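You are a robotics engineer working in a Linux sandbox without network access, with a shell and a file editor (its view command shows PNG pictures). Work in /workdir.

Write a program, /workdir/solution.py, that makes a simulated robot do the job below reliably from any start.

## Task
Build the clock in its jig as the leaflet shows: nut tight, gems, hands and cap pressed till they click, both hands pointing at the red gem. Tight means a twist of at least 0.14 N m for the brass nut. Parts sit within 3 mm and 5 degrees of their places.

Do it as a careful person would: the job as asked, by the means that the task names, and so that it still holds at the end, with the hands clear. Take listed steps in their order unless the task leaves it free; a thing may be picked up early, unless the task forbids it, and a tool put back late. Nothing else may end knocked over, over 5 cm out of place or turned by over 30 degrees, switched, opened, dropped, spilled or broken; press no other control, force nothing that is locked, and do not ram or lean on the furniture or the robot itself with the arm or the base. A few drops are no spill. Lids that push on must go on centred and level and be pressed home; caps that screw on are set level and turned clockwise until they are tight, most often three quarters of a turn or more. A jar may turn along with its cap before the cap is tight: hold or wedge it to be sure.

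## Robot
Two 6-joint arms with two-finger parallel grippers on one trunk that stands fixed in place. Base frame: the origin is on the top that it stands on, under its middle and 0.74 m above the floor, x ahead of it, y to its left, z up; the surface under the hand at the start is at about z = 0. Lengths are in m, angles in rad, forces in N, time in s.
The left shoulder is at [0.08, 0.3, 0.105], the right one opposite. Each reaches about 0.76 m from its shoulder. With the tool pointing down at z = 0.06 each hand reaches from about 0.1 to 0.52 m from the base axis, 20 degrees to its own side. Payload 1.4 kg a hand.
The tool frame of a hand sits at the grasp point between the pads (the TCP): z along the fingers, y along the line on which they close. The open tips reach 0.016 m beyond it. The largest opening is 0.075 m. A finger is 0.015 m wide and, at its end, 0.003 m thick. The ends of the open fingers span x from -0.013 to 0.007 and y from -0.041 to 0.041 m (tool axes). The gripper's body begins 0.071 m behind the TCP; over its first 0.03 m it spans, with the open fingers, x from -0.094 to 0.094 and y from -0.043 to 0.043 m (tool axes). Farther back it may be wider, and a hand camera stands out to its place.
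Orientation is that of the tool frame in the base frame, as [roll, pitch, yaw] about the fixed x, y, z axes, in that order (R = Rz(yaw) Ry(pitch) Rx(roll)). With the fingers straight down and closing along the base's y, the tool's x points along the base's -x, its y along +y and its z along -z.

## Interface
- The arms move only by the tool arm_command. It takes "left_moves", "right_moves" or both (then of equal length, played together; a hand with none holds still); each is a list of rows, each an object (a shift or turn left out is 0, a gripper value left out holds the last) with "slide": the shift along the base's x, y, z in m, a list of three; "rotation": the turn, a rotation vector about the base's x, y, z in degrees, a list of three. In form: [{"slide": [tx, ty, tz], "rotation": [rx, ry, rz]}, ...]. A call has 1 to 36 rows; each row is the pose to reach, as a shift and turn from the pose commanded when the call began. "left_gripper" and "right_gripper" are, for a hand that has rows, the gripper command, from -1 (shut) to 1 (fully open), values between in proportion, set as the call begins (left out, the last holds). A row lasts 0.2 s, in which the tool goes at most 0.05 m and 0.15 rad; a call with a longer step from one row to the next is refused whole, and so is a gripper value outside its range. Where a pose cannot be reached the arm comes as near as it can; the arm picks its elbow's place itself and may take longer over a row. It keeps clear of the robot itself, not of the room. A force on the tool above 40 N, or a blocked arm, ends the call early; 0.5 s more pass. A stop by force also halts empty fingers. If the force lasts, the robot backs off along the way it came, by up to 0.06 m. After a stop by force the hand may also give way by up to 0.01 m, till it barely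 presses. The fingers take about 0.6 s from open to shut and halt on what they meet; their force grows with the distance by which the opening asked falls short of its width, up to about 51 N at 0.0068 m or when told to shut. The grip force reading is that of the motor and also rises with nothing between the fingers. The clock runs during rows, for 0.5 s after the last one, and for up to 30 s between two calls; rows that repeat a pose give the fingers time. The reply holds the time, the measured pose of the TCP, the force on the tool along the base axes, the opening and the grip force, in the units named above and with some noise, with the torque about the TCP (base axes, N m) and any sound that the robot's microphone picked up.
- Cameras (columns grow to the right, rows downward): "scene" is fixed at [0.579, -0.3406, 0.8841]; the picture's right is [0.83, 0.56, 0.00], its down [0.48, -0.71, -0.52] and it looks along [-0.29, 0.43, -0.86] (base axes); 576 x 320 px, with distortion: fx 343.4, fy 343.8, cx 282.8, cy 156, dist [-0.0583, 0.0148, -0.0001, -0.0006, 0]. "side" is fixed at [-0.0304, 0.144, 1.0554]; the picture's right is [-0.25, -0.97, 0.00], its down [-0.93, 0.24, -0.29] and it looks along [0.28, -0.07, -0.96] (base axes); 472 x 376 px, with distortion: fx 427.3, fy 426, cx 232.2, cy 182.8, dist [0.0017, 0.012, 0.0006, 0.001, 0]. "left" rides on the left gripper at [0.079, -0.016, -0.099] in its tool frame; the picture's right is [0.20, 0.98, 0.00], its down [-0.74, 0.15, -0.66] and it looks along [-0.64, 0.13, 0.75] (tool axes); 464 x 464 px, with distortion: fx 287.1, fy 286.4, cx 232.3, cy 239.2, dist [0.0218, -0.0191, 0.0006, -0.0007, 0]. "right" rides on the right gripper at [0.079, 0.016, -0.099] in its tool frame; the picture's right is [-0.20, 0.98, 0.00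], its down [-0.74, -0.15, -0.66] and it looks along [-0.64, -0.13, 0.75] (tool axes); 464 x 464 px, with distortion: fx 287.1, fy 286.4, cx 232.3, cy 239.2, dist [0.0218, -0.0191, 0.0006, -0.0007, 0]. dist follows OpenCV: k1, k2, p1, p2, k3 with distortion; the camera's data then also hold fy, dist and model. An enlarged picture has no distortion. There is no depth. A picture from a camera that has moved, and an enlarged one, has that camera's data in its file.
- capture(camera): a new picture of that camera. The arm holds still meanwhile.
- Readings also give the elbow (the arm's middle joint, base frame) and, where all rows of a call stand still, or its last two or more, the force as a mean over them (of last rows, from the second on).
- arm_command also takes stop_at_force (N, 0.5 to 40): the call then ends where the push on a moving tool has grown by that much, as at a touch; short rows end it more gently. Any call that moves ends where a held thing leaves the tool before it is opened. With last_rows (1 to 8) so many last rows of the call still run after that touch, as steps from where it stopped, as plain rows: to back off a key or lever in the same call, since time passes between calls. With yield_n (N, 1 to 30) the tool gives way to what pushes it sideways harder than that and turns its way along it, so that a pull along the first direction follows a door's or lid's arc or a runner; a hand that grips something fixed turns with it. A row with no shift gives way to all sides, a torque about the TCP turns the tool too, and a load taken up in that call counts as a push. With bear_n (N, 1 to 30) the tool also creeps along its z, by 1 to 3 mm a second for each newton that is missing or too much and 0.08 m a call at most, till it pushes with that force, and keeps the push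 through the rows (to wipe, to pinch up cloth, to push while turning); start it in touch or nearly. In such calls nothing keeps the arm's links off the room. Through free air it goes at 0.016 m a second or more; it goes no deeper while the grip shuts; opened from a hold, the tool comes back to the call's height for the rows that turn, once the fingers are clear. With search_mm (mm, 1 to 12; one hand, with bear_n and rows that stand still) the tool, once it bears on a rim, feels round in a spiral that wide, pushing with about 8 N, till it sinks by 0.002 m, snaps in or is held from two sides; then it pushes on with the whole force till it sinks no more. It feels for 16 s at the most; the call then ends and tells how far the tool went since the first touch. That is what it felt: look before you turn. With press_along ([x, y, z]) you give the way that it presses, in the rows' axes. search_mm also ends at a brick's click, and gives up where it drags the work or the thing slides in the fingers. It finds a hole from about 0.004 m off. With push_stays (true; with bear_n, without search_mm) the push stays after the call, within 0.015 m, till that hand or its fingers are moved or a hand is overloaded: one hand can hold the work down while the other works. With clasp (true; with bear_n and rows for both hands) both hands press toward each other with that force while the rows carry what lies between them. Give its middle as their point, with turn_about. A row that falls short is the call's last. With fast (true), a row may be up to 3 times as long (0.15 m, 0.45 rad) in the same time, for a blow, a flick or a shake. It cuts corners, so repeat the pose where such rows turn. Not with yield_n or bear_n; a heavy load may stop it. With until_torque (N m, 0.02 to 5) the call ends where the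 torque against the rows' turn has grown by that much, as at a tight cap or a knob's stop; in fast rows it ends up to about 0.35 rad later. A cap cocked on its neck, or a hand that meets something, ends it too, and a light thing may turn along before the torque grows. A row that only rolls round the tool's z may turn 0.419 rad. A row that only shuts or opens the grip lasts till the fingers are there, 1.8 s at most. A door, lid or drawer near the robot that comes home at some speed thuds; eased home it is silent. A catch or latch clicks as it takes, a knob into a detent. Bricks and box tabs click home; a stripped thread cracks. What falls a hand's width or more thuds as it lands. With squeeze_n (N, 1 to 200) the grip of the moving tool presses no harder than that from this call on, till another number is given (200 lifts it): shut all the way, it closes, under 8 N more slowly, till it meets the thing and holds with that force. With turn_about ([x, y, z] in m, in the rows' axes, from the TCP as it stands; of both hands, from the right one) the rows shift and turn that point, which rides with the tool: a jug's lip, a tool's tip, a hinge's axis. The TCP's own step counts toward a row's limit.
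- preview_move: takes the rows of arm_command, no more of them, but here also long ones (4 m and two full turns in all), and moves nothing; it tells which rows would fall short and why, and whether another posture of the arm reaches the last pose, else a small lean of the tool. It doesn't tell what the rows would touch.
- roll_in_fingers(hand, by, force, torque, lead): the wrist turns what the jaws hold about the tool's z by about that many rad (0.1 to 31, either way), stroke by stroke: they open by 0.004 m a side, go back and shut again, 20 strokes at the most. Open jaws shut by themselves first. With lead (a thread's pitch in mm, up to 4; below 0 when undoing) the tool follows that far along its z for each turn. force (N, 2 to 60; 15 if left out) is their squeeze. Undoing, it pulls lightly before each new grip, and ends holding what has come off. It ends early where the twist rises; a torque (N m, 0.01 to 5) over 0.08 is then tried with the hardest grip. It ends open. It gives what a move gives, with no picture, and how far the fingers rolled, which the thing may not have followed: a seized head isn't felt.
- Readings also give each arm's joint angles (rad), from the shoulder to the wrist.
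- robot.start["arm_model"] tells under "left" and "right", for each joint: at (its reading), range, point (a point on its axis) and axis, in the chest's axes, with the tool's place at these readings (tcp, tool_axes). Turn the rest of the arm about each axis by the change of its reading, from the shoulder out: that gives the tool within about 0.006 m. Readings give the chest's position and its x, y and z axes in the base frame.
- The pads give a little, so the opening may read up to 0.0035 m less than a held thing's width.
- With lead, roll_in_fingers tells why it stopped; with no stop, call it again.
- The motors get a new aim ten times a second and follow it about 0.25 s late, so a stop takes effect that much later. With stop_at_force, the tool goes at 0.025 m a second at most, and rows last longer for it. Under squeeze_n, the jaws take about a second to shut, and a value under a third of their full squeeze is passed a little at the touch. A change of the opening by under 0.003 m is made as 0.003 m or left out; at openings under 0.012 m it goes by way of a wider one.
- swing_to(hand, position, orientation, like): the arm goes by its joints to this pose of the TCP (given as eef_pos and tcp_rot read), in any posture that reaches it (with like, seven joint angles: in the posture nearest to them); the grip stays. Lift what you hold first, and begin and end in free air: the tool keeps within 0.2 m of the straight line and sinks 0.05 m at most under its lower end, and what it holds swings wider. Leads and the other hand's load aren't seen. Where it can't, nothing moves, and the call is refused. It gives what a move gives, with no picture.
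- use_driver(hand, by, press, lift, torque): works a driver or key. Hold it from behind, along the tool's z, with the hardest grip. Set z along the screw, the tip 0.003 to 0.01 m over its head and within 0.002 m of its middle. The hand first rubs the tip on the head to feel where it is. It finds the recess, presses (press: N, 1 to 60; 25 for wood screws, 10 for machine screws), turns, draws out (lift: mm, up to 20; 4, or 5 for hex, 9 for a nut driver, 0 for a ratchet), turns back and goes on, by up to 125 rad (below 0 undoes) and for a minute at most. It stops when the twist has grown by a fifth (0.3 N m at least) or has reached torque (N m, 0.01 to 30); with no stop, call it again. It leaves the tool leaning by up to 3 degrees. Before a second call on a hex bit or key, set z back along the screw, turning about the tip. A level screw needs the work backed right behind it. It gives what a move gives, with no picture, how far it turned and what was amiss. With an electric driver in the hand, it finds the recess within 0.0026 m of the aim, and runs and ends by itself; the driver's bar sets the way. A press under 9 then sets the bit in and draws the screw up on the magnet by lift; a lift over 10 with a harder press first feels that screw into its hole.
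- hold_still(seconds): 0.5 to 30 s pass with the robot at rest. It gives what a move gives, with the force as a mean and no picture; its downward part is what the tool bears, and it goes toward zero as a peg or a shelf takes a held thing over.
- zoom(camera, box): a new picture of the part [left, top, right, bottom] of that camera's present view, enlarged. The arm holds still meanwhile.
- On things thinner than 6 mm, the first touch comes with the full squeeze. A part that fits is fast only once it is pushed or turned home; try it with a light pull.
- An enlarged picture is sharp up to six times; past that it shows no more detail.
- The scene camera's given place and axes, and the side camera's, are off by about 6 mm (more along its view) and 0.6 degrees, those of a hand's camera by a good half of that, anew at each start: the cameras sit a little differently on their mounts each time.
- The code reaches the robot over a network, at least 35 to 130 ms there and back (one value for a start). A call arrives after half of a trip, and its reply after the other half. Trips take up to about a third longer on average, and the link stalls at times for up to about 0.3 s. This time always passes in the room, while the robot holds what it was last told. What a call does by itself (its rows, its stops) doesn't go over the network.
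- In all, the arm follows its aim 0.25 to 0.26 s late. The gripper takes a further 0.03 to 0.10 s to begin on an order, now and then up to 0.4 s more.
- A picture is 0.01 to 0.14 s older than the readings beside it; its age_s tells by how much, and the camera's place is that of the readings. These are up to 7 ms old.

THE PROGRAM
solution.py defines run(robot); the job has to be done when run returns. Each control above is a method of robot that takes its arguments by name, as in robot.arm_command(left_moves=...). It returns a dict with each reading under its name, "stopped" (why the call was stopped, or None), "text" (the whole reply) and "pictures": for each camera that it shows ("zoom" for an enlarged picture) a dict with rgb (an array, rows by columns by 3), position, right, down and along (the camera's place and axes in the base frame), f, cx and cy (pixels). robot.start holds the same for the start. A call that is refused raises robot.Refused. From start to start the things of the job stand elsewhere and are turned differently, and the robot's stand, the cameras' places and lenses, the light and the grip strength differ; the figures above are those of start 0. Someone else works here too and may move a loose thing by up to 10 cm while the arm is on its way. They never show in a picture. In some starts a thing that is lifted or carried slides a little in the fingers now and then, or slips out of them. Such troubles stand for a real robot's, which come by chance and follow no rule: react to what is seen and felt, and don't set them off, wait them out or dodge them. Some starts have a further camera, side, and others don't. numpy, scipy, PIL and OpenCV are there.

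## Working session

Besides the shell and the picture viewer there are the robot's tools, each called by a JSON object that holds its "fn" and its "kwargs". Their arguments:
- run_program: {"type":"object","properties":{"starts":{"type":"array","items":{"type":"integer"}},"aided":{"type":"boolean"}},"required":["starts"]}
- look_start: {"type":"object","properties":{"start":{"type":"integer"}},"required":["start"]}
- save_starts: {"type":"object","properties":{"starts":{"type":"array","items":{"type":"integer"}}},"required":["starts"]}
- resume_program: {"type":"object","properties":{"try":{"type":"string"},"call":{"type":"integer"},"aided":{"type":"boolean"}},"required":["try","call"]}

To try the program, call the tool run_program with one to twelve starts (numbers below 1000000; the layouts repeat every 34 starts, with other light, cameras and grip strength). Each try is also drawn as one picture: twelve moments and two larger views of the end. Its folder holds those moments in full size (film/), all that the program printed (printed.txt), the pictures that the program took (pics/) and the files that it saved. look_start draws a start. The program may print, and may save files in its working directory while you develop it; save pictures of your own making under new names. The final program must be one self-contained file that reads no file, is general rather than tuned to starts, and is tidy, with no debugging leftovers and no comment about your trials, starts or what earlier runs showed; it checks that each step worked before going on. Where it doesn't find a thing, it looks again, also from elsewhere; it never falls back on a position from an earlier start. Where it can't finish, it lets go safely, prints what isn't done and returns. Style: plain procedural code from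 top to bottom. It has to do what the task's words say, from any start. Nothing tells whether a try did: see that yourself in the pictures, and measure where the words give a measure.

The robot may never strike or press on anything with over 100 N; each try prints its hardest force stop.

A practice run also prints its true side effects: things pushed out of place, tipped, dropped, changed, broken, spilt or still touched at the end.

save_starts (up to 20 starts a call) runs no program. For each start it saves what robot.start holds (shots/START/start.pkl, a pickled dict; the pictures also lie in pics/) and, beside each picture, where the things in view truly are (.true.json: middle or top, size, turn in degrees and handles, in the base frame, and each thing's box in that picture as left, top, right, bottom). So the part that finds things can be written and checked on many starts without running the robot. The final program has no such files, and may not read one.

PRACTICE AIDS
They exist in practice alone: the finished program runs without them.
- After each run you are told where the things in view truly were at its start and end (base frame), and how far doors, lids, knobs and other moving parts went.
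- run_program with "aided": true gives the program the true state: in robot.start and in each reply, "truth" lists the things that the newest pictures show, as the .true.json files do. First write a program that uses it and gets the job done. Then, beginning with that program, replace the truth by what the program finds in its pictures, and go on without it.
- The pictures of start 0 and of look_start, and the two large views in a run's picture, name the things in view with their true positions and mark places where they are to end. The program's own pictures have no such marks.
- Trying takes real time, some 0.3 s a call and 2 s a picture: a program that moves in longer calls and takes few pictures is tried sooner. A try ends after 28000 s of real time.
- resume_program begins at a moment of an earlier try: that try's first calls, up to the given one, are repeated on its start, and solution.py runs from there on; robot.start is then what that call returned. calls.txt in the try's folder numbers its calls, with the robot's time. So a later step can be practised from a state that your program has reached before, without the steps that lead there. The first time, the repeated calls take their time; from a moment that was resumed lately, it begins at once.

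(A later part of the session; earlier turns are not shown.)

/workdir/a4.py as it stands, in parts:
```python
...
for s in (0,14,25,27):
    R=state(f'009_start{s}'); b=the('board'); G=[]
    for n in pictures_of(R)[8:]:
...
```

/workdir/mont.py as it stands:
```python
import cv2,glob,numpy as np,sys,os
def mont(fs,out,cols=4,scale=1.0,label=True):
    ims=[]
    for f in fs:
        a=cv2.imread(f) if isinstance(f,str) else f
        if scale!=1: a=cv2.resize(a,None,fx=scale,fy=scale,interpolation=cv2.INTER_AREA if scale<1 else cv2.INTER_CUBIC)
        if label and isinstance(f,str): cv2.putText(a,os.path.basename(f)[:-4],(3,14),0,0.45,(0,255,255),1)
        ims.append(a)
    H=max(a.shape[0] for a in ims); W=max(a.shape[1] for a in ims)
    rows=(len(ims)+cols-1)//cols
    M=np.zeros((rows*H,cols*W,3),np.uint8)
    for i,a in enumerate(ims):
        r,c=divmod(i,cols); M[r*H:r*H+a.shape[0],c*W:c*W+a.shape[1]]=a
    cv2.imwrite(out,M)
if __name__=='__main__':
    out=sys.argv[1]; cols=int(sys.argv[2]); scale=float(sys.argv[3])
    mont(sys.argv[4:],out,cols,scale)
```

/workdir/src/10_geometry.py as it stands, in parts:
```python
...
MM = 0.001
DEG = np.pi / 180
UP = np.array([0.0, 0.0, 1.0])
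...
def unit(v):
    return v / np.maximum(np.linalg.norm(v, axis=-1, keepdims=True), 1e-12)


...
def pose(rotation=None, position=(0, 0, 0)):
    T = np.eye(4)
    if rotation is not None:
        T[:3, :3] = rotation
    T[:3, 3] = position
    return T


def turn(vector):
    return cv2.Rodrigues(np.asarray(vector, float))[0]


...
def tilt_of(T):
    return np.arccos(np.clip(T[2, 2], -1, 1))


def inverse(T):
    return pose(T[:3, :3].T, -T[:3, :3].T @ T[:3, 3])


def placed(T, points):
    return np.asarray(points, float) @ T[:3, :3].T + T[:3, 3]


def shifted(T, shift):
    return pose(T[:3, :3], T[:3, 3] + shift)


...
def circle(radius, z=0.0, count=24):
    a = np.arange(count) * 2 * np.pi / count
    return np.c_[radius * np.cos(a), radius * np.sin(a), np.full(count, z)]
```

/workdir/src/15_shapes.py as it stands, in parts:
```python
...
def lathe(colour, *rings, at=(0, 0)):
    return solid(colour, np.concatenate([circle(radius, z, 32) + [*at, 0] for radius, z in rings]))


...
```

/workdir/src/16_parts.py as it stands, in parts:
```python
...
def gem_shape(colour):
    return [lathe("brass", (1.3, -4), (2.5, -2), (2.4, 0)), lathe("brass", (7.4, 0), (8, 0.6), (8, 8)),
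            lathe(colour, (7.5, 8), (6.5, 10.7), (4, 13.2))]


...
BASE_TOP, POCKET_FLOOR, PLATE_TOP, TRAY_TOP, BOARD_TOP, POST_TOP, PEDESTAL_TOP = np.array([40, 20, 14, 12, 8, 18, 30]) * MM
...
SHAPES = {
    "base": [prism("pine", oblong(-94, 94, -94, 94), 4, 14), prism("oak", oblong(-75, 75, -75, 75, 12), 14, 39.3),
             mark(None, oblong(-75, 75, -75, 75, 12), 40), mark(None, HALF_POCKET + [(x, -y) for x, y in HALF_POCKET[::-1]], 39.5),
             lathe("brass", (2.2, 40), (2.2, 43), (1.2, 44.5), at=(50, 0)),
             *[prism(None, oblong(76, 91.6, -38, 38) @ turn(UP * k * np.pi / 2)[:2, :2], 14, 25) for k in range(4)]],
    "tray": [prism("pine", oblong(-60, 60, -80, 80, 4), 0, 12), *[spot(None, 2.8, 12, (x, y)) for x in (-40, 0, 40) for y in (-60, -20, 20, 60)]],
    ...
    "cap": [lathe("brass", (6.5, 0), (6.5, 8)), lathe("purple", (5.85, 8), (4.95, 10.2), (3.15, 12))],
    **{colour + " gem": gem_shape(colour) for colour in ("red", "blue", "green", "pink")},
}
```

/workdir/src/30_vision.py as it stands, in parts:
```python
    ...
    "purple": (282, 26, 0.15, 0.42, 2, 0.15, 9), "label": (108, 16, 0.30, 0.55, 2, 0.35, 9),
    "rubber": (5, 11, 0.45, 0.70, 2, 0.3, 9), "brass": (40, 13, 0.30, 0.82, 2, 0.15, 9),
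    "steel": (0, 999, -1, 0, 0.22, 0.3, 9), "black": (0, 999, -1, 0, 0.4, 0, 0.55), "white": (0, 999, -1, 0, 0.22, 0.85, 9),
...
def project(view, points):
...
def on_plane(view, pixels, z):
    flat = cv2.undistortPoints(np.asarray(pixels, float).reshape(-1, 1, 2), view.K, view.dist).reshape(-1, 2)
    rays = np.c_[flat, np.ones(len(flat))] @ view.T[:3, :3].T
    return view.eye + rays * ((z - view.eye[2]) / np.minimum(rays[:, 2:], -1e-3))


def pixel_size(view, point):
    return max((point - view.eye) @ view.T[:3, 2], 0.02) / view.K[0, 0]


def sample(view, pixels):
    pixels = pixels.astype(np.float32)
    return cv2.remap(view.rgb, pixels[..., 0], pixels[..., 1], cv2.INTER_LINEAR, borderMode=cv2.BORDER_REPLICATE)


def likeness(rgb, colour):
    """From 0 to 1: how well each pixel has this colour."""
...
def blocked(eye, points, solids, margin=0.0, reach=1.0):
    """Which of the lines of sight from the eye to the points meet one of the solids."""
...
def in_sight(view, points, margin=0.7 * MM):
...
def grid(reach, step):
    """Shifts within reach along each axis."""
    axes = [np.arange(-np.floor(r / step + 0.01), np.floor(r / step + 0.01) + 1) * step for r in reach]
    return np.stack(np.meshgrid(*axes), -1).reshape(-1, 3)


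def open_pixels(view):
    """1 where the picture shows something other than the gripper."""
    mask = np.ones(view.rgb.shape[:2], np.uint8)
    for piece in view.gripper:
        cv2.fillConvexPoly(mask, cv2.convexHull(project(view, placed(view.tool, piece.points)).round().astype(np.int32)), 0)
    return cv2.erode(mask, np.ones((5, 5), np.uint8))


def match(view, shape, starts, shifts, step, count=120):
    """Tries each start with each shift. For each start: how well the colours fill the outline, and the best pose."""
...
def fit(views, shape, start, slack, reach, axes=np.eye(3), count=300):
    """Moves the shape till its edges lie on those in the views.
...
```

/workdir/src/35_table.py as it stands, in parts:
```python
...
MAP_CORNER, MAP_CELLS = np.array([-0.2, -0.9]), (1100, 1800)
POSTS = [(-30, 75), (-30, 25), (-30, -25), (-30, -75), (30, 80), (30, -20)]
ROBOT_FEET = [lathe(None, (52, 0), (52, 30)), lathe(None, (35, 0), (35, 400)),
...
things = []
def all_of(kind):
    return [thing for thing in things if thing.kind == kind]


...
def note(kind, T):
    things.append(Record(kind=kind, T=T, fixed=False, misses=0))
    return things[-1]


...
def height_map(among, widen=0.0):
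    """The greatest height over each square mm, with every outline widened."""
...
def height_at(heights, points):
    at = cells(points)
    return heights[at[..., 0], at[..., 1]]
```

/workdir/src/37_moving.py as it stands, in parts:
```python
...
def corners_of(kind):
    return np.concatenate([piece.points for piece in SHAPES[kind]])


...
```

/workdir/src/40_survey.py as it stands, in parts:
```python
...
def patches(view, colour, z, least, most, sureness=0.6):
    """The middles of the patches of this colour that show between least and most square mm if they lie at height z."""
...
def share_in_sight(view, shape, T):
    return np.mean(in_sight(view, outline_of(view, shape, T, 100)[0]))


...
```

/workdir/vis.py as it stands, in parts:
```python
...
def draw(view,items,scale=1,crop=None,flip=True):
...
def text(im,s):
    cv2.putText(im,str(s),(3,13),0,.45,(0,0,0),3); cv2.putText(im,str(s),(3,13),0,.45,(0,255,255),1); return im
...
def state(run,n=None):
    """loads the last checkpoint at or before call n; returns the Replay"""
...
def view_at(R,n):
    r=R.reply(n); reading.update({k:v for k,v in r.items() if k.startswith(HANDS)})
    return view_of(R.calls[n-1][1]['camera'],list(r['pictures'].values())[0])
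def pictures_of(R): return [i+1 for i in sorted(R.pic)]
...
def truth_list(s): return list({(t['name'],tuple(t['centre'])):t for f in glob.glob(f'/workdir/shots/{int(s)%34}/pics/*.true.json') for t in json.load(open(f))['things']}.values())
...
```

View /workdir/v/a.png

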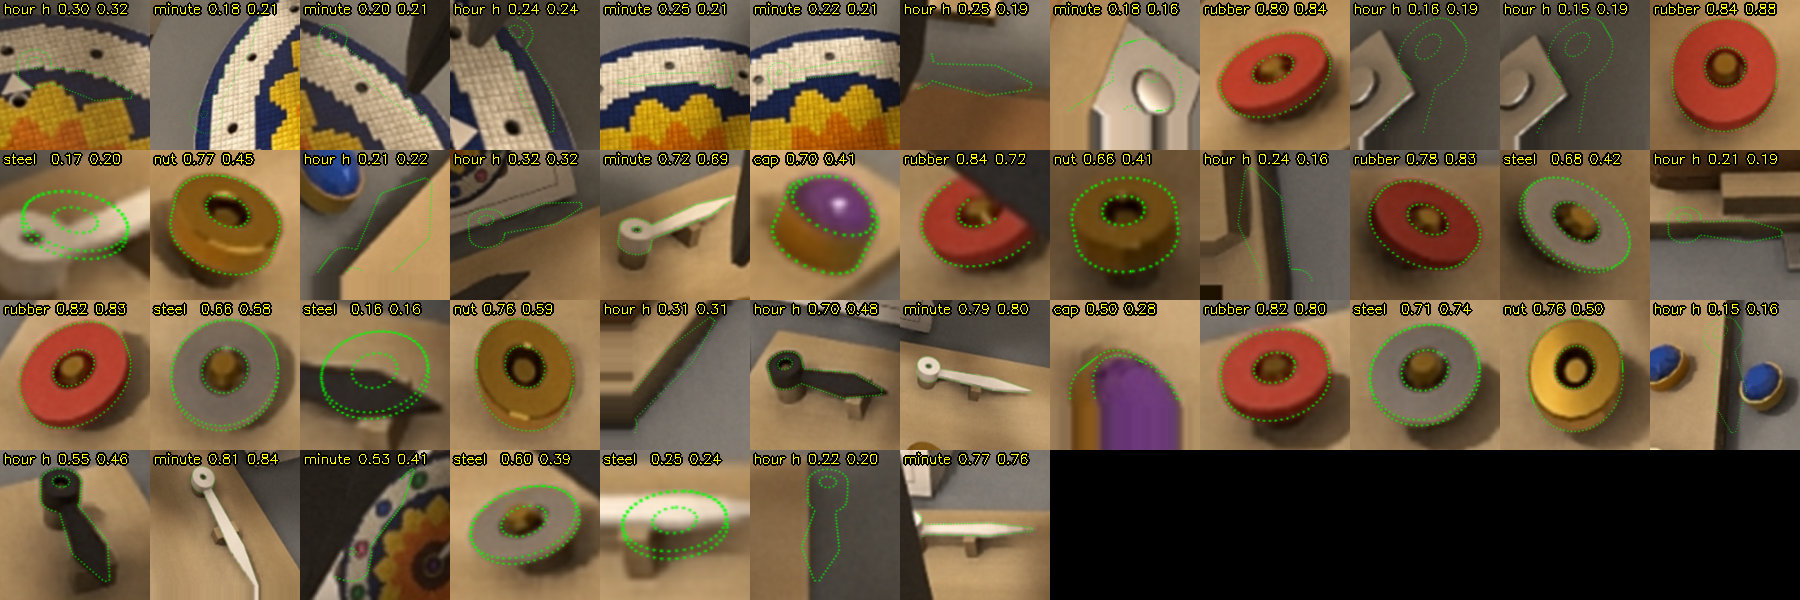

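```bash
cd /workdir && python3 - <<'E'
s=open('src/35_table.py').read()
s=s.replace("POSTS = [(-30, 75), (-30, 25), (-30, -25), (-30, -75), (30, 80), (30, -20)]","POSTS = [(-32, 81), (-32, 31), (-32, -19), (-32, -69), (28, 86), (28, -14)]")
open('src/35_table.py','w').write(s)
s=open('src/16_parts.py').read()
s=s.replace('''for colour in ("red", "blue", "green", "pink")},
''','''for colour in ("red", "blue", "green", "pink")},
    "gem": gem_shape(None),
    "pedestal": [lathe(None, (46, 0), (46, 30))],
''')
open('src/16_parts.py','w').write(s)
E
cat > src/45_small.py <<'E'


# ---------------------------------------------------------------- finding the small parts

GEMS = ("red gem", "blue gem", "green gem", "pink gem", "gem")  # the last is one whose colour does not show
POINTED = ("movement", "hour hand", "minute hand")
# Colour by which a part is first spotted, least and most square mm of it, tilts in degrees at which the part may rest.
SMALL = {
    "movement": ("label", 150, 1000, [0]),
    "rubber washer": ("rubber", 200, 700, [0]),
    "steel washer": ("steel", 100, 500, [0]),
    "hour hand": ("black", 150, 900, [0]),
    "minute hand": ("white", 150, 900, [0]),
    "cap": ("purple", 12, 200, [0, 90, 125, 180]),
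    **{kind: (kind.split()[0], 12, 300, [0, 31, 90, 118, 134, 180]) for kind in GEMS[:4]},
    "nut": ("brass", 130, 700, [0]),
    "gem": ("brass", 60, 400, [90, 118, 134, 180]),
}


def waist(kind):
    """The middle of the band by which the part is gripped, in its own frame."""
    return UP * {"movement": 25, "rubber washer": 2, "steel washer": 1}.get(kind, 4) * MM


def centre(thing):
    return placed(thing.T, waist(thing.kind))


def floor_map():
    return height_map([thing for thing in things if thing.kind not in SMALL])


def waist_height(kind, rotation, floor):
    """How high the waist of the part is when it rests on the floor."""
    in_hole = kind in GEMS and rotation[2, 2] > 0.97 and floor > BOARD_TOP + MM
    return floor + rotation[2] @ waist(kind) - (0 if in_hole else np.min(corners_of(kind) @ rotation[2]))


def by_waist(kind, rotation, point):
    return pose(rotation, point - rotation @ waist(kind))


def ways_to_rest(view, kind, point, floors):
    """The poses in which the part may lie on the line of sight to the point."""
    floor = float(np.median(height_at(floors, point + grid([5 * MM, 5 * MM, 0], 5 * MM))))
    turns = [turn(UP * yaw * DEG) @ turn([0, tilt * DEG, 0]) for tilt in SMALL[kind][3]
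             for yaw in range(0, 360, 12 if kind in POINTED else 30 if tilt % 180 else 360)]
    return [by_waist(kind, R, on_plane(view, project(view, point), waist_height(kind, R, floor))[0]) for R in turns]


def grounded(view, found, floors):
    """The found pose, slid along the line of sight onto the likeliest floor."""
    point, R = centre(found), found.T[:3, :3]
    doubt = 2 * MM + 10 * pixel_size(view, point)
    options = []
    for floor in np.unique(height_at(floors, point + grid([0.024, 0.024, 0], 3 * MM))):
        moved = on_plane(view, project(view, point), waist_height(found.kind, R, floor))[0]
        over = np.any(height_at(floors, moved + grid([3 * MM, 3 * MM, 0], 3 * MM)) == floor)
        options.append((((moved[2] - point[2]) / doubt) ** 2 + 12 * (not over) - min(floor, 0.05) / (6 * MM), moved))
    return by_waist(found.kind, R, min(options, key=lambda option: option[0])[1])


def fit_small(view, kind, T, slack, reach, axes=np.eye(3)):
    """Fits the part about its waist. The score tells how well its colours fill its outline."""
    offset = pose(None, waist(kind))
    shape = [Record(colour=piece.colour, points=piece.points - waist(kind),
                    planes=None if piece.planes is None else piece.planes @ offset) for piece in SHAPES[kind]]
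    found = fit([view], shape, T @ offset, slack, reach, axes, 200)
    found.T, found.kind = found.T @ inverse(offset), kind
    found.score = match(view, SHAPES[kind], [found.T], np.zeros((1, 3)), 1.2 * MM)[0][0]
    return found


def gem_colour(view, T):
    """The kind of the gem at T by the colour of as much of its dome as shows."""
    dome = np.concatenate([circle(r * MM, z * MM) for r, z in ((7.1, 9.6), (6.2, 11.4), (4.6, 13), (2, 13.4))])
    points = placed(T, dome[~blocked(placed(inverse(T), view.eye), dome, SHAPES["gem"], -0.05 * MM)])
    points = points[in_sight(view, points)]
    if len(points) < 4:
        return "gem"
    rgb = sample(view, project(view, points)[None])
    shares = [likeness(rgb, colour).mean() for colour in ("red", "blue", "green", "pink")]
    return GEMS[int(np.argmax(shares + [0.25]))]


def locate(view, kind, starts, reach, floors):
    """The best fit of a resting part that lies within reach of one of these poses, or None."""
    step = max(reach / 8, 1.5 * MM)
    ranked = match(view, SHAPES[kind], starts, grid([reach, reach, 0], step), step, 90)
    fitted = [fit_small(view, kind, T, [3 * DEG, 3 * DEG, 10 * DEG] + [4 * MM] * 3, 1.3 * step)
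              for score, T in ranked[:4] if score > max(0.6 * ranked[0][0], 0.08)]
    if not fitted:
        return None
    found = max(fitted, key=lambda found: found.quality + found.score)
    found = fit_small(view, kind, grounded(view, found, floors), [1 * DEG, 1 * DEG, 10 * DEG, 3 * MM, 3 * MM, 0.2 * MM], 1.2 * MM)
    if kind in GEMS:
        found.kind = gem_colour(view, found.T)
    return found if found.quality > 0.45 and found.score > 0.25 and share_in_sight(view, SHAPES[kind], found.T) > 0.6 else None


def noted_near(view, point, radius):
    """Whether a part is already noted close to the line of sight to the point."""
    ray = unit(point - view.eye)
    return any(np.linalg.norm(np.cross(placed(thing.T, piece.points.mean(0)) - view.eye, ray)) < radius
               for thing in things if thing.kind in SMALL for piece in SHAPES[thing.kind])


def find_small(view, kinds=tuple(SMALL)):
    """Notes the parts that the view shows from near enough."""
    floors = floor_map()
    for kind in kinds:
        colour, least, most, _ = SMALL[kind]
        for seed in patches(view, colour, 0.016, least, most):
            if kind not in GEMS and all_of(kind) or noted_near(view, seed, 11 * MM) or pixel_size(view, seed) > 1.15 * MM or height_at(floors, seed) > 0.05:
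                continue
            reach = 0.036 if kind in POINTED else 0.007
            found = locate(view, kind, ways_to_rest(view, kind, seed, floors), reach, floors)
            if found and found.quality > 0.55 and found.T[2, 3] < 0.07 and not noted_near(view, centre(found), 9 * MM):
                note(found.kind, found.T)
E
cat > a5.py <<'E'
from vis import *
ims=[]
for s in sys.argv[2:]:
    R=state('009_start'+s); t=time.time(); P=pictures_of(R); tl=truth_list(s); out=[]
    for n in P[8:]+P[:8]:
        v=view_at(R,n); k=len(things); find_small(v)
        for th in things[k:]:
            ims.append(text(draw(v,[(SHAPES[th.kind],th.T)],4,110),f'{th.kind[:6]} {th.T[2,3]/MM:.0f} t{tilt_of(th.T)/DEG:.0f}'))
    print(s,round(time.time()-t),sorted((k,len(all_of(k))) for k in SMALL if len(all_of(k))!={'blue gem':3,'green gem':4,'pink gem':4,'gem':0}.get(k,1)))
    for x in tl:
        near=min((th for th in things if th.kind in SMALL),key=lambda th:np.linalg.norm(centre(th)[:2]-x['centre'][:2]))
        d=np.linalg.norm(centre(near)[:2]-x['centre'][:2])/MM
        if 'dial' not in x['name'] and (d>25 or near.kind not in x['name'] or abs(tilt_of(near.T)/DEG-x['tilt'])>12): print('   ',x['name'],x['centre'],x['tilt'],'->',near.kind,round(d),round(tilt_of(near.T)/DEG))
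    while len(ims)%20: ims.append(np.zeros((110,110,3),np.uint8))
mont(ims,sys.argv[1],20)
E
(python3 a5.py v/b.png 0 6 19 >/tmp/o1 2>&1 &); python3 a5.py v/a.png 27 14 25; sleep 4; cat /tmp/o1; python3 -c "
import cv2,numpy as np
cv2.imwrite('v/a.png',np.vstack([cv2.imread('v/a.png'),cv2.imread('v/b.png')]))"
```

```text
27 30 [('blue gem', 0), ('cap', 0), ('green gem', 0), ('hour hand', 0), ('pink gem', 1), ('red gem', 0)]
    hour hand [0.483, -0.078, 0.022] 0 -> rubber washer 66 2
    minute hand [0.527, -0.179, 0.022] 0 -> minute hand 31 3
    centre cap [0.366, -0.19, 0.006] 0 -> nut 91 1
    green gem [0.292, -0.085, 0.017] 0 -> pink gem 118 90
    pink gem [0.332, -0.125, 0.017] 0 -> rubber washer 93 2
    blue gem [0.157, -0.021, 0.008] 31 -> pink gem 77 90
    green gem [0.359, -0.231, 0.008] 31 -> nut 111 1
    pink gem [0.121, -0.15, 0.008] 31 -> pink gem 194 90
    blue gem [0.332, -0.085, 0.017] 0 -> rubber washer 86 2
    green gem [0.209, -0.164, 0.009] 0 -> pink gem 178 90
14 24 [('blue gem', 0), ('cap', 0), ('gem', 3), ('green gem', 1), ('hour hand', 0), ('movement', 0), ('nut', 0), ('pink gem', 2), ('red gem', 0)]
    clock movement [0.135, 0.194, 0.027] 0 -> pink gem 193 3
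    brass nut [0.414, -0.151, 0.022] 0 -> gem 23 135
    hour hand [0.471, -0.062, 0.022] 0 -> rubber washer 77 3
    minute hand [0.475, -0.171, 0.022] 0 -> minute hand 33 1
    centre cap [0.382, -0.187, 0.006] 0 -> gem 39 135
    green gem [0.292, -0.085, 0.017] 0 -> gem 75 136
    pink gem [0.332, -0.125, 0.017] 0 -> gem 64 135
    blue gem [0.098, 0.053, 0.008] 31 -> pink gem 97 3
    green gem [0.202, -0.137, 0.008] 31 -> gem 50 135
    blue gem [0.38, -0.066, 0.009] 180 -> gem 15 136
    green gem [0.11, -0.017, 0.009] 0 -> pink gem 78 3
25 22 [('blue gem', 0), ('gem', 1), ('green gem', 1), ('pink gem', 2)]
    minute hand [0.478, -0.069, 0.022] 0 -> nut 73 1
    green gem [0.292, 0.015, 0.017] 0 -> gem 58 133
    blue gem [0.252, 0.055, 0.017] 0 -> gem 15 133
    green gem [0.384, -0.072, 0.008] 119 -> green gem 12 134
    blue gem [0.332, 0.015, 0.017] 0 -> steel washer 75 1
    green gem [0.273, -0.128, 0.008] 90 -> pink gem 42 86
    pink gem [0.051, 0.133, 0.009] 0 -> red gem 193 94Traceback (most recent call last):
  File "<string>", line 3, in <module>
    cv2.imwrite('v/a.png',np.vstack([cv2.imread('v/a.png'),cv2.imread('v/b.png')]))
                          ~~~~~~~~~^^^^^^^^^^^^^^^^^^^^^^^^^^^^^^^^^^^^^^^^^^^^^^^
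    return _nx.concatenate(arrs, 0, dtype=dtype, casting=casting)
           ~~~~~~~~~~~~~~~^^^^^^^^^^^^^^^^^^^^^^^^^^^^^^^^^^^^^^^
ValueError: all the input array dimensions except for the concatenation axis must match exactly, but along dimension 1, the array at index 0 has size 2200 and the array at index 1 has size 1672
```

View /workdir/v/a.png

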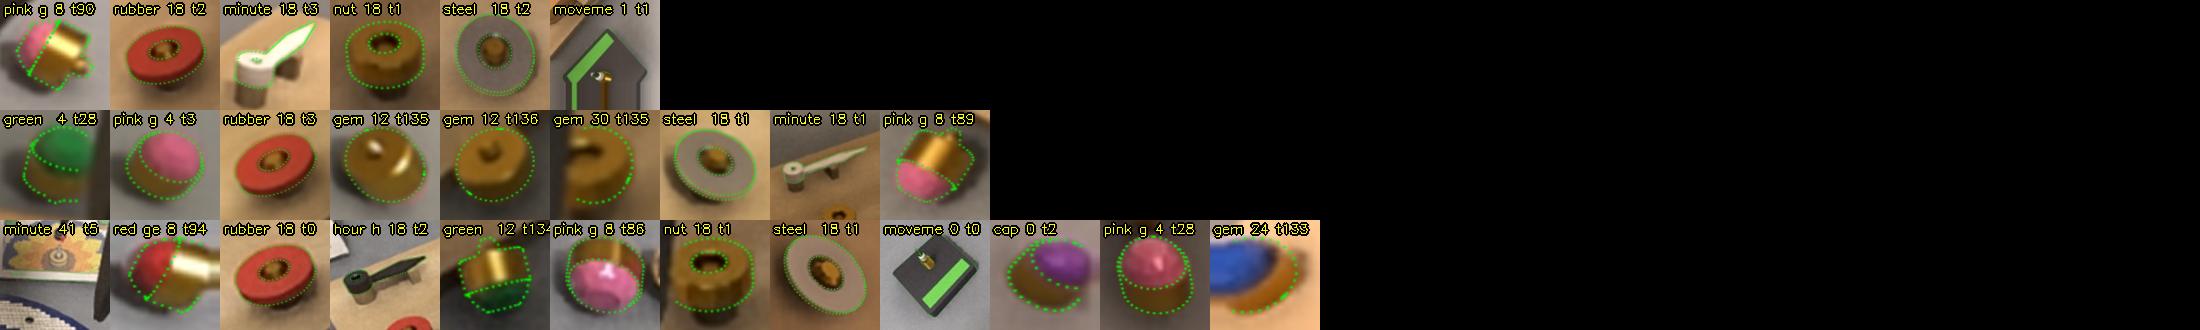

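```bash
cd /workdir && cat > a6.py <<'E'
from vis import *
ims=[]
for s,ns in ((27,(33,40,42)),(14,(33,40,42))):
    R=state(f'009_start{s}'); floors=floor_map()
    for n in ns:
      v=view_at(R,n)
      for kind in GEMS[:4]:
        for seed in patches(v,SMALL[kind][0],0.016,12,300):
            if pixel_size(v,seed)>1.15*MM or height_at(floors,seed)>.05: continue
            ranked=match(v,SHAPES[kind],ways_to_rest(v,kind,seed,floors),grid([.007,.007,0],1.5*MM),1.5*MM,90)
            f=max([fit_small(v,kind,T,[3*DEG,3*DEG,10*DEG]+[4*MM]*3,2*MM) for _,T in ranked[:4]],key=lambda f:f.quality+f.score)
            ims.append(text(draw(v,[(SHAPES[kind],f.T)],6,150),f'{kind[0]} {ranked[0][0]:.2f} q{f.quality:.2f} s{f.score:.2f}'))
mont(ims[:48],'v/a.png',12)
E
python3 a6.py
```

```text
(no output)
```

View /workdir/v/a.png

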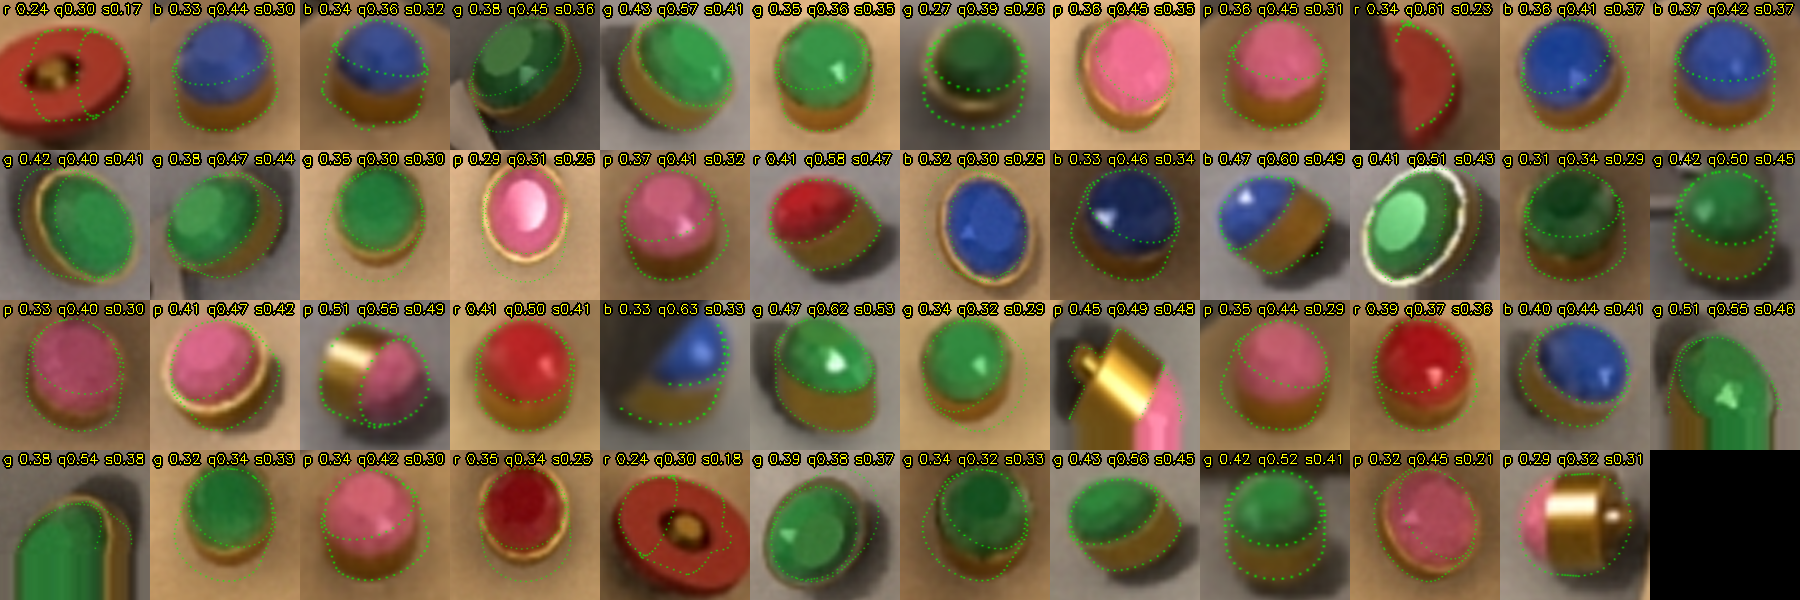

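```bash
cd /workdir && python3 - <<'E'
s=open('src/45_small.py').read()
a=s.index('def ways_to_rest'); b=s.index('def grounded')
s=s[:a]+'''def ways_to_rest(view, kind, point, floors):
    """The poses in which the part may lie on the line of sight to the point."""
    floor = float(np.median(height_at(floors, point + grid([5 * MM, 5 * MM, 0], 5 * MM))))
    turns = [turn(UP * yaw * DEG) @ turn([0, tilt * DEG, 0]) for tilt in SMALL[kind][3]
             for yaw in range(0, 360, 8 if kind in POINTED else 20 if tilt % 180 else 360)]
    return [by_waist(kind, R, on_plane(view, project(view, point), waist_height(kind, R, floor))[0]) for R in turns]


def overlay(view, kind, starts, reach):
    """Slides a drawing of each start over the picture. For each: the share of it that its colours fill, and the pose there."""
    middle, span = placed(starts[0], waist(kind)), np.linalg.norm(corners_of(kind) - waist(kind), axis=1).max()
    size = pixel_size(view, middle)
    zoom = size / max(span / 26, reach / 60)
    half, slide = int(1.3 * span / size * zoom) + 4, int(reach / size * zoom) + 1
    offsets = np.arange(-half - slide, half + slide + 1) / zoom
    pixels = (project(view, middle) + np.stack(np.meshgrid(offsets, offsets), -1)).astype(np.float32)
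    rgb = cv2.remap(cv2.GaussianBlur(view.rgb, (0, 0), 0.4 / min(zoom, 1)), pixels, None, cv2.INTER_LINEAR)
    counts = cv2.remap(open_pixels(view), pixels, None, cv2.INTER_NEAREST)
    colours = sorted({piece.colour for piece in SHAPES[kind]} - {None})
    votes = [np.maximum(2 * likeness(rgb, colour) - 1, np.clip(rgb.min(-1) - 2, -1, 0)) * counts for colour in colours]
    results = []
    for T in starts:
        drawing, anchor = np.zeros((2 * half + 1, 2 * half + 1), np.uint8), placed(T, waist(kind))
        from_above = (view.eye - anchor) @ T[:3, 2] > 0
        for piece in SHAPES[kind] if from_above else [piece for piece in SHAPES[kind][::-1] if piece.planes is not None]:
            corners = ((project(view, placed(T, piece.points)) - project(view, anchor)) * zoom + half) * 16
            cv2.fillConvexPoly(drawing, cv2.convexHull(corners.astype(np.int32)), (colours + [None]).index(piece.colour) + 1, cv2.LINE_8, 4)
        total = 0
        for i, vote in enumerate(votes):
            region = (drawing == i + 1).astype(np.float32)
            ring = cv2.dilate(region, np.ones((5, 5), np.uint8)) - region
            total = total + cv2.matchTemplate(vote, region, cv2.TM_CCORR) - cv2.matchTemplate(np.maximum(vote, 0), ring, cv2.TM_CCORR)
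        best = np.array(np.unravel_index(total.argmax(), total.shape)[::-1])
        results.append((total.max(), np.count_nonzero(drawing), shifted(T, view.T[:3, :2] @ (best - slide) * size / zoom)))
    area = np.mean([area for _, area, _ in results])
    return sorted(((total / area, T) for total, _, T in results), key=lambda entry: -entry[0])


'''+s[b:]
open('src/45_small.py','w').write(s)
E
cat > a6.py <<'E'
from vis import *
ims=[]
for s,ns in ((27,(33,40,42,44)),(14,(33,40,42,44))):
    R=state(f'009_start{s}'); floors=floor_map()
    for n in ns:
      v=view_at(R,n)
      for kind in SMALL:
        for seed in patches(v,SMALL[kind][0],0.016,*SMALL[kind][1:3]):
            if pixel_size(v,seed)>1.15*MM or height_at(floors,seed)>.05: continue
            t=time.time(); sc,T=overlay(v,kind,ways_to_rest(v,kind,seed,floors),.036 if kind in POINTED else .007)[0]
            if sc>.15: ims.append(text(draw(v,[(SHAPES[kind],T)],6,120),f'{kind[:4]} {sc:.2f} t{tilt_of(T)/DEG:.0f}'))
print(len(ims),time.time()-t)
mont(ims[:96],'v/a.png',16)
E
python3 a6.py
```

```text
77 0.0969698429107666
```

View /workdir/v/a.png

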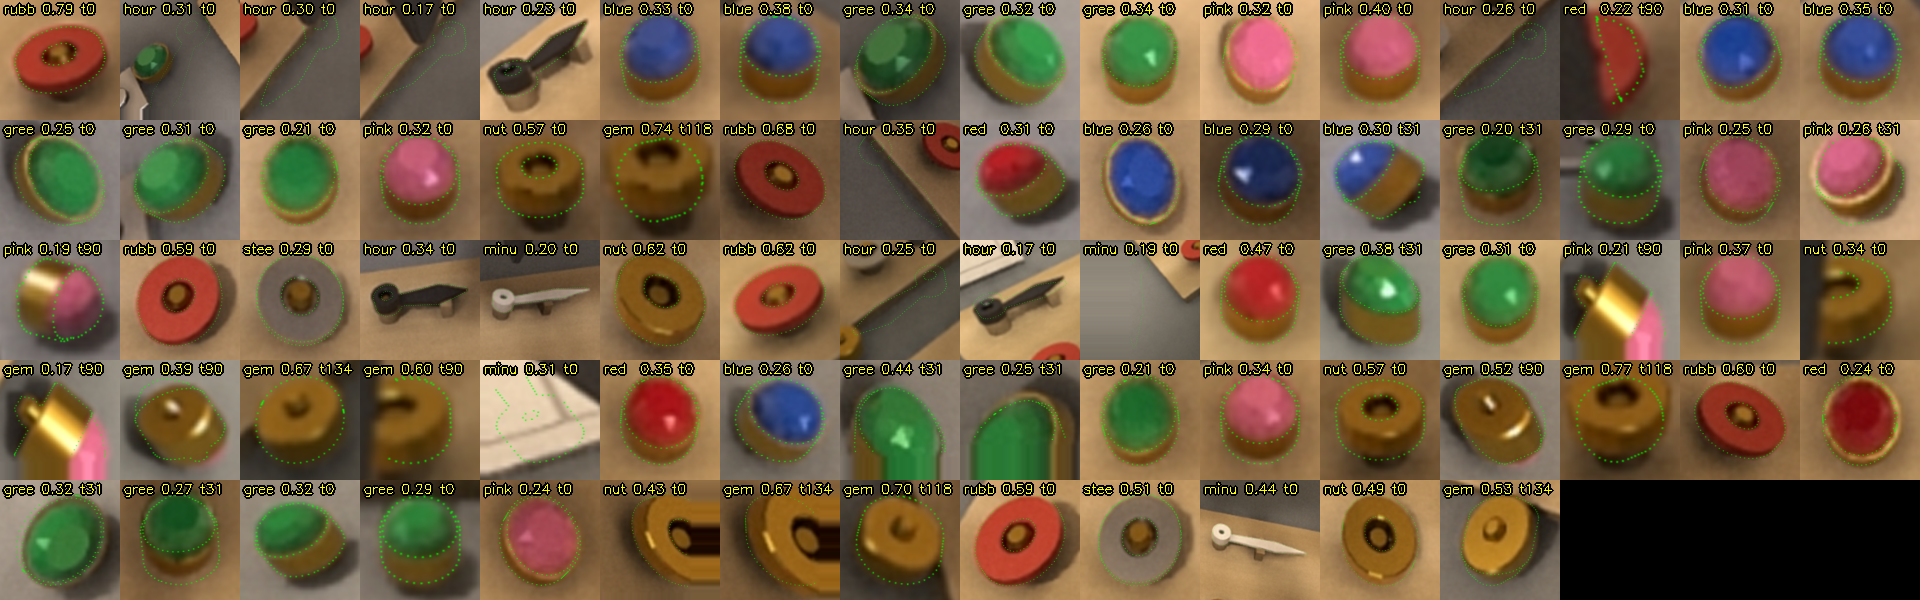

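```bash
cd /workdir && cat > a7.py <<'E'
from vis import *
rows=[[],[],[],[],[]]
for s,ns in ((27,(33,42)),(14,(33,40))):
    R=state(f'009_start{s}'); floors=floor_map()
    for n in ns:
      v=view_at(R,n); hsv=cv2.cvtColor(v.rgb,cv2.COLOR_RGB2HSV)
      for kind in GEMS[:4]:
        for seed in patches(v,SMALL[kind][0],0.016,*SMALL[kind][1:3])[:2]:
            if pixel_size(v,seed)>1.15*MM or height_at(floors,seed)>.05: continue
            c=tuple(map(float,project(v,seed-.004*UP)))
            for r,im in zip(rows,(v.raw[:,:,::-1],np.dstack([likeness(v.rgb,'brass')*255]*3),np.dstack([likeness(v.rgb,SMALL[kind][0])*255]*3),np.dstack([hsv[...,1]*255]*3),np.dstack([np.clip(hsv[...,0]*4,0,255)]*3))):
                r.append(cv2.resize(cv2.getRectSubPix(np.ascontiguousarray(im,np.float32),(40,40),c),(100,100),interpolation=cv2.INTER_NEAREST)[::-1,::-1].astype(np.uint8))
cv2.imwrite('v/a.png',np.vstack([np.hstack(r[:19]) for r in rows]))
E
python3 a7.py
```

```text
(no output)
```

View /workdir/v/a.png

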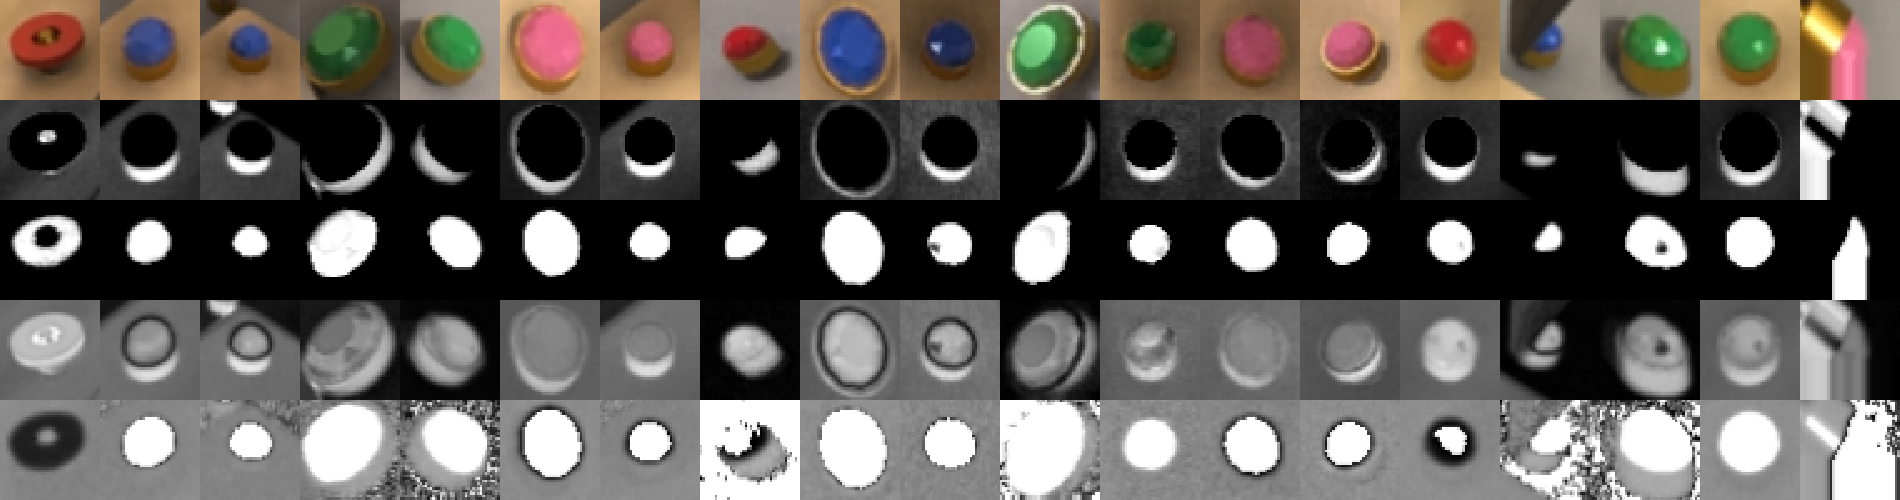

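```bash
cd /workdir && python3 - <<'E'
s=open('src/45_small.py').read()
s=s.replace('''    votes = [np.maximum(2 * likeness(rgb, colour) - 1, np.clip(rgb.min(-1) - 2, -1, 0)) * counts for colour in colours]
''','''    likes = [likeness(rgb, colour) for colour in colours]
    glare = np.clip(rgb.min(-1) - 2, -1, 0)
    votes = [np.clip(4 * (like - min(np.median(like), 0.5)) - 1, glare, 1) * counts for like in likes]
''')
s=s.replace("* zoom + half) * 16","* zoom * 0.97 + half) * 16")
a=s.index('def locate'); b=s.index('def noted_near')
s=s[:a]+'''def locate(view, kind, starts, reach, floors):
    """The best fit of a resting part that lies within reach of one of these poses, or None."""
    ranked = overlay(view, kind, starts, reach)
    if ranked[0][0] < 0.12:
        return None
    sharp = pixel_size(view, starts[0][:3, 3]) < 0.35 * MM
    tilt = 4 * DEG if sharp and kind not in POINTED else 0.5 * DEG
    found = max((fit_small(view, kind, T, [tilt, tilt, 10 * DEG] + [4 * MM if sharp else 1 * MM] * 3, 1.5 * MM) for _, T in ranked[:3 if sharp else 1]),
                key=lambda found: found.quality + found.score)
    found = fit_small(view, kind, grounded(view, found, floors), [0.3 * tilt, 0.3 * tilt, 10 * DEG, 3 * MM, 3 * MM, 0.2 * MM], 1.2 * MM)
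    if kind in GEMS:
        found.kind = gem_colour(view, found.T)
    least = 0.25 if kind in GEMS[:4] + ("cap",) else 0.45
    return found if found.quality > least and found.score > 0.15 and share_in_sight(view, SHAPES[kind], found.T) > 0.7 else None


'''+s[b:]
s=s.replace("found.score = match(view, SHAPES[kind], [found.T], np.zeros((1, 3)), 1.2 * MM)[0][0]","found.score = overlay(view, kind, [found.T], 0)[0][0]")
s=s.replace("if found and found.quality > 0.55 and found.T[2, 3] < 0.07 and not","if found and share_in_sight(view, SHAPES[kind], found.T) > 0.9 and found.T[2, 3] < 0.07 and not")
open('src/45_small.py','w').write(s)
s=open('src/30_vision.py').read()
s=s.replace('"brass": (40, 13, 0.30, 0.82, 2, 0.15, 9)','"brass": (40, 14, 0.22, 0.82, 2, 0.15, 9)')
open('src/30_vision.py','w').write(s)
E
sed -i "s/if 'dial' not in x\['name'\] and (d>25 or near.kind not in x\['name'\] or abs(tilt_of(near.T)\/DEG-x\['tilt'\])>12)/if 'dial' not in x['name'] and (d>25+15*('hand' in x['name']) or near.kind not in x['name'] or abs(tilt_of(near.T)\/DEG-x['tilt'])>40)/; s/20/21/g; s/110/90/g" a5.py
(python3 a5.py v/b.png 0 6 19 >/tmp/o1 2>&1 &); python3 a5.py v/a.png 27 14 25; sleep 8; cat /tmp/o1; python3 -c "
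import cv2,numpy as np
cv2.imwrite('v/a.png',np.vstack([cv2.imread('v/a.png'),cv2.imread('v/b.png')]))"
```

```text
27 13 [('gem', 1), ('movement', 0)]
    clock movement [0.182, 0.203, 0.027] 0 -> pink gem 195 90
14 14 [('gem', 2), ('movement', 0), ('pink gem', 3)]
    clock movement [0.135, 0.194, 0.027] 0 -> pink gem 193 0
    blue gem [0.098, 0.053, 0.008] 31 -> green gem 70 0
25 14 [('gem', 1)]
    pink gem [0.23, -0.141, 0.008] 31 -> pink gem 11 90
0 13 [('blue gem', 5), ('gem', 1)]
6 10 [('gem', 1)]
19 14 [('gem', 1), ('green gem', 3), ('movement', 0), ('pink gem', 5), ('red gem', 2)]
    clock movement [0.146, 0.217, 0.027] 0 -> blue gem 273 31
```

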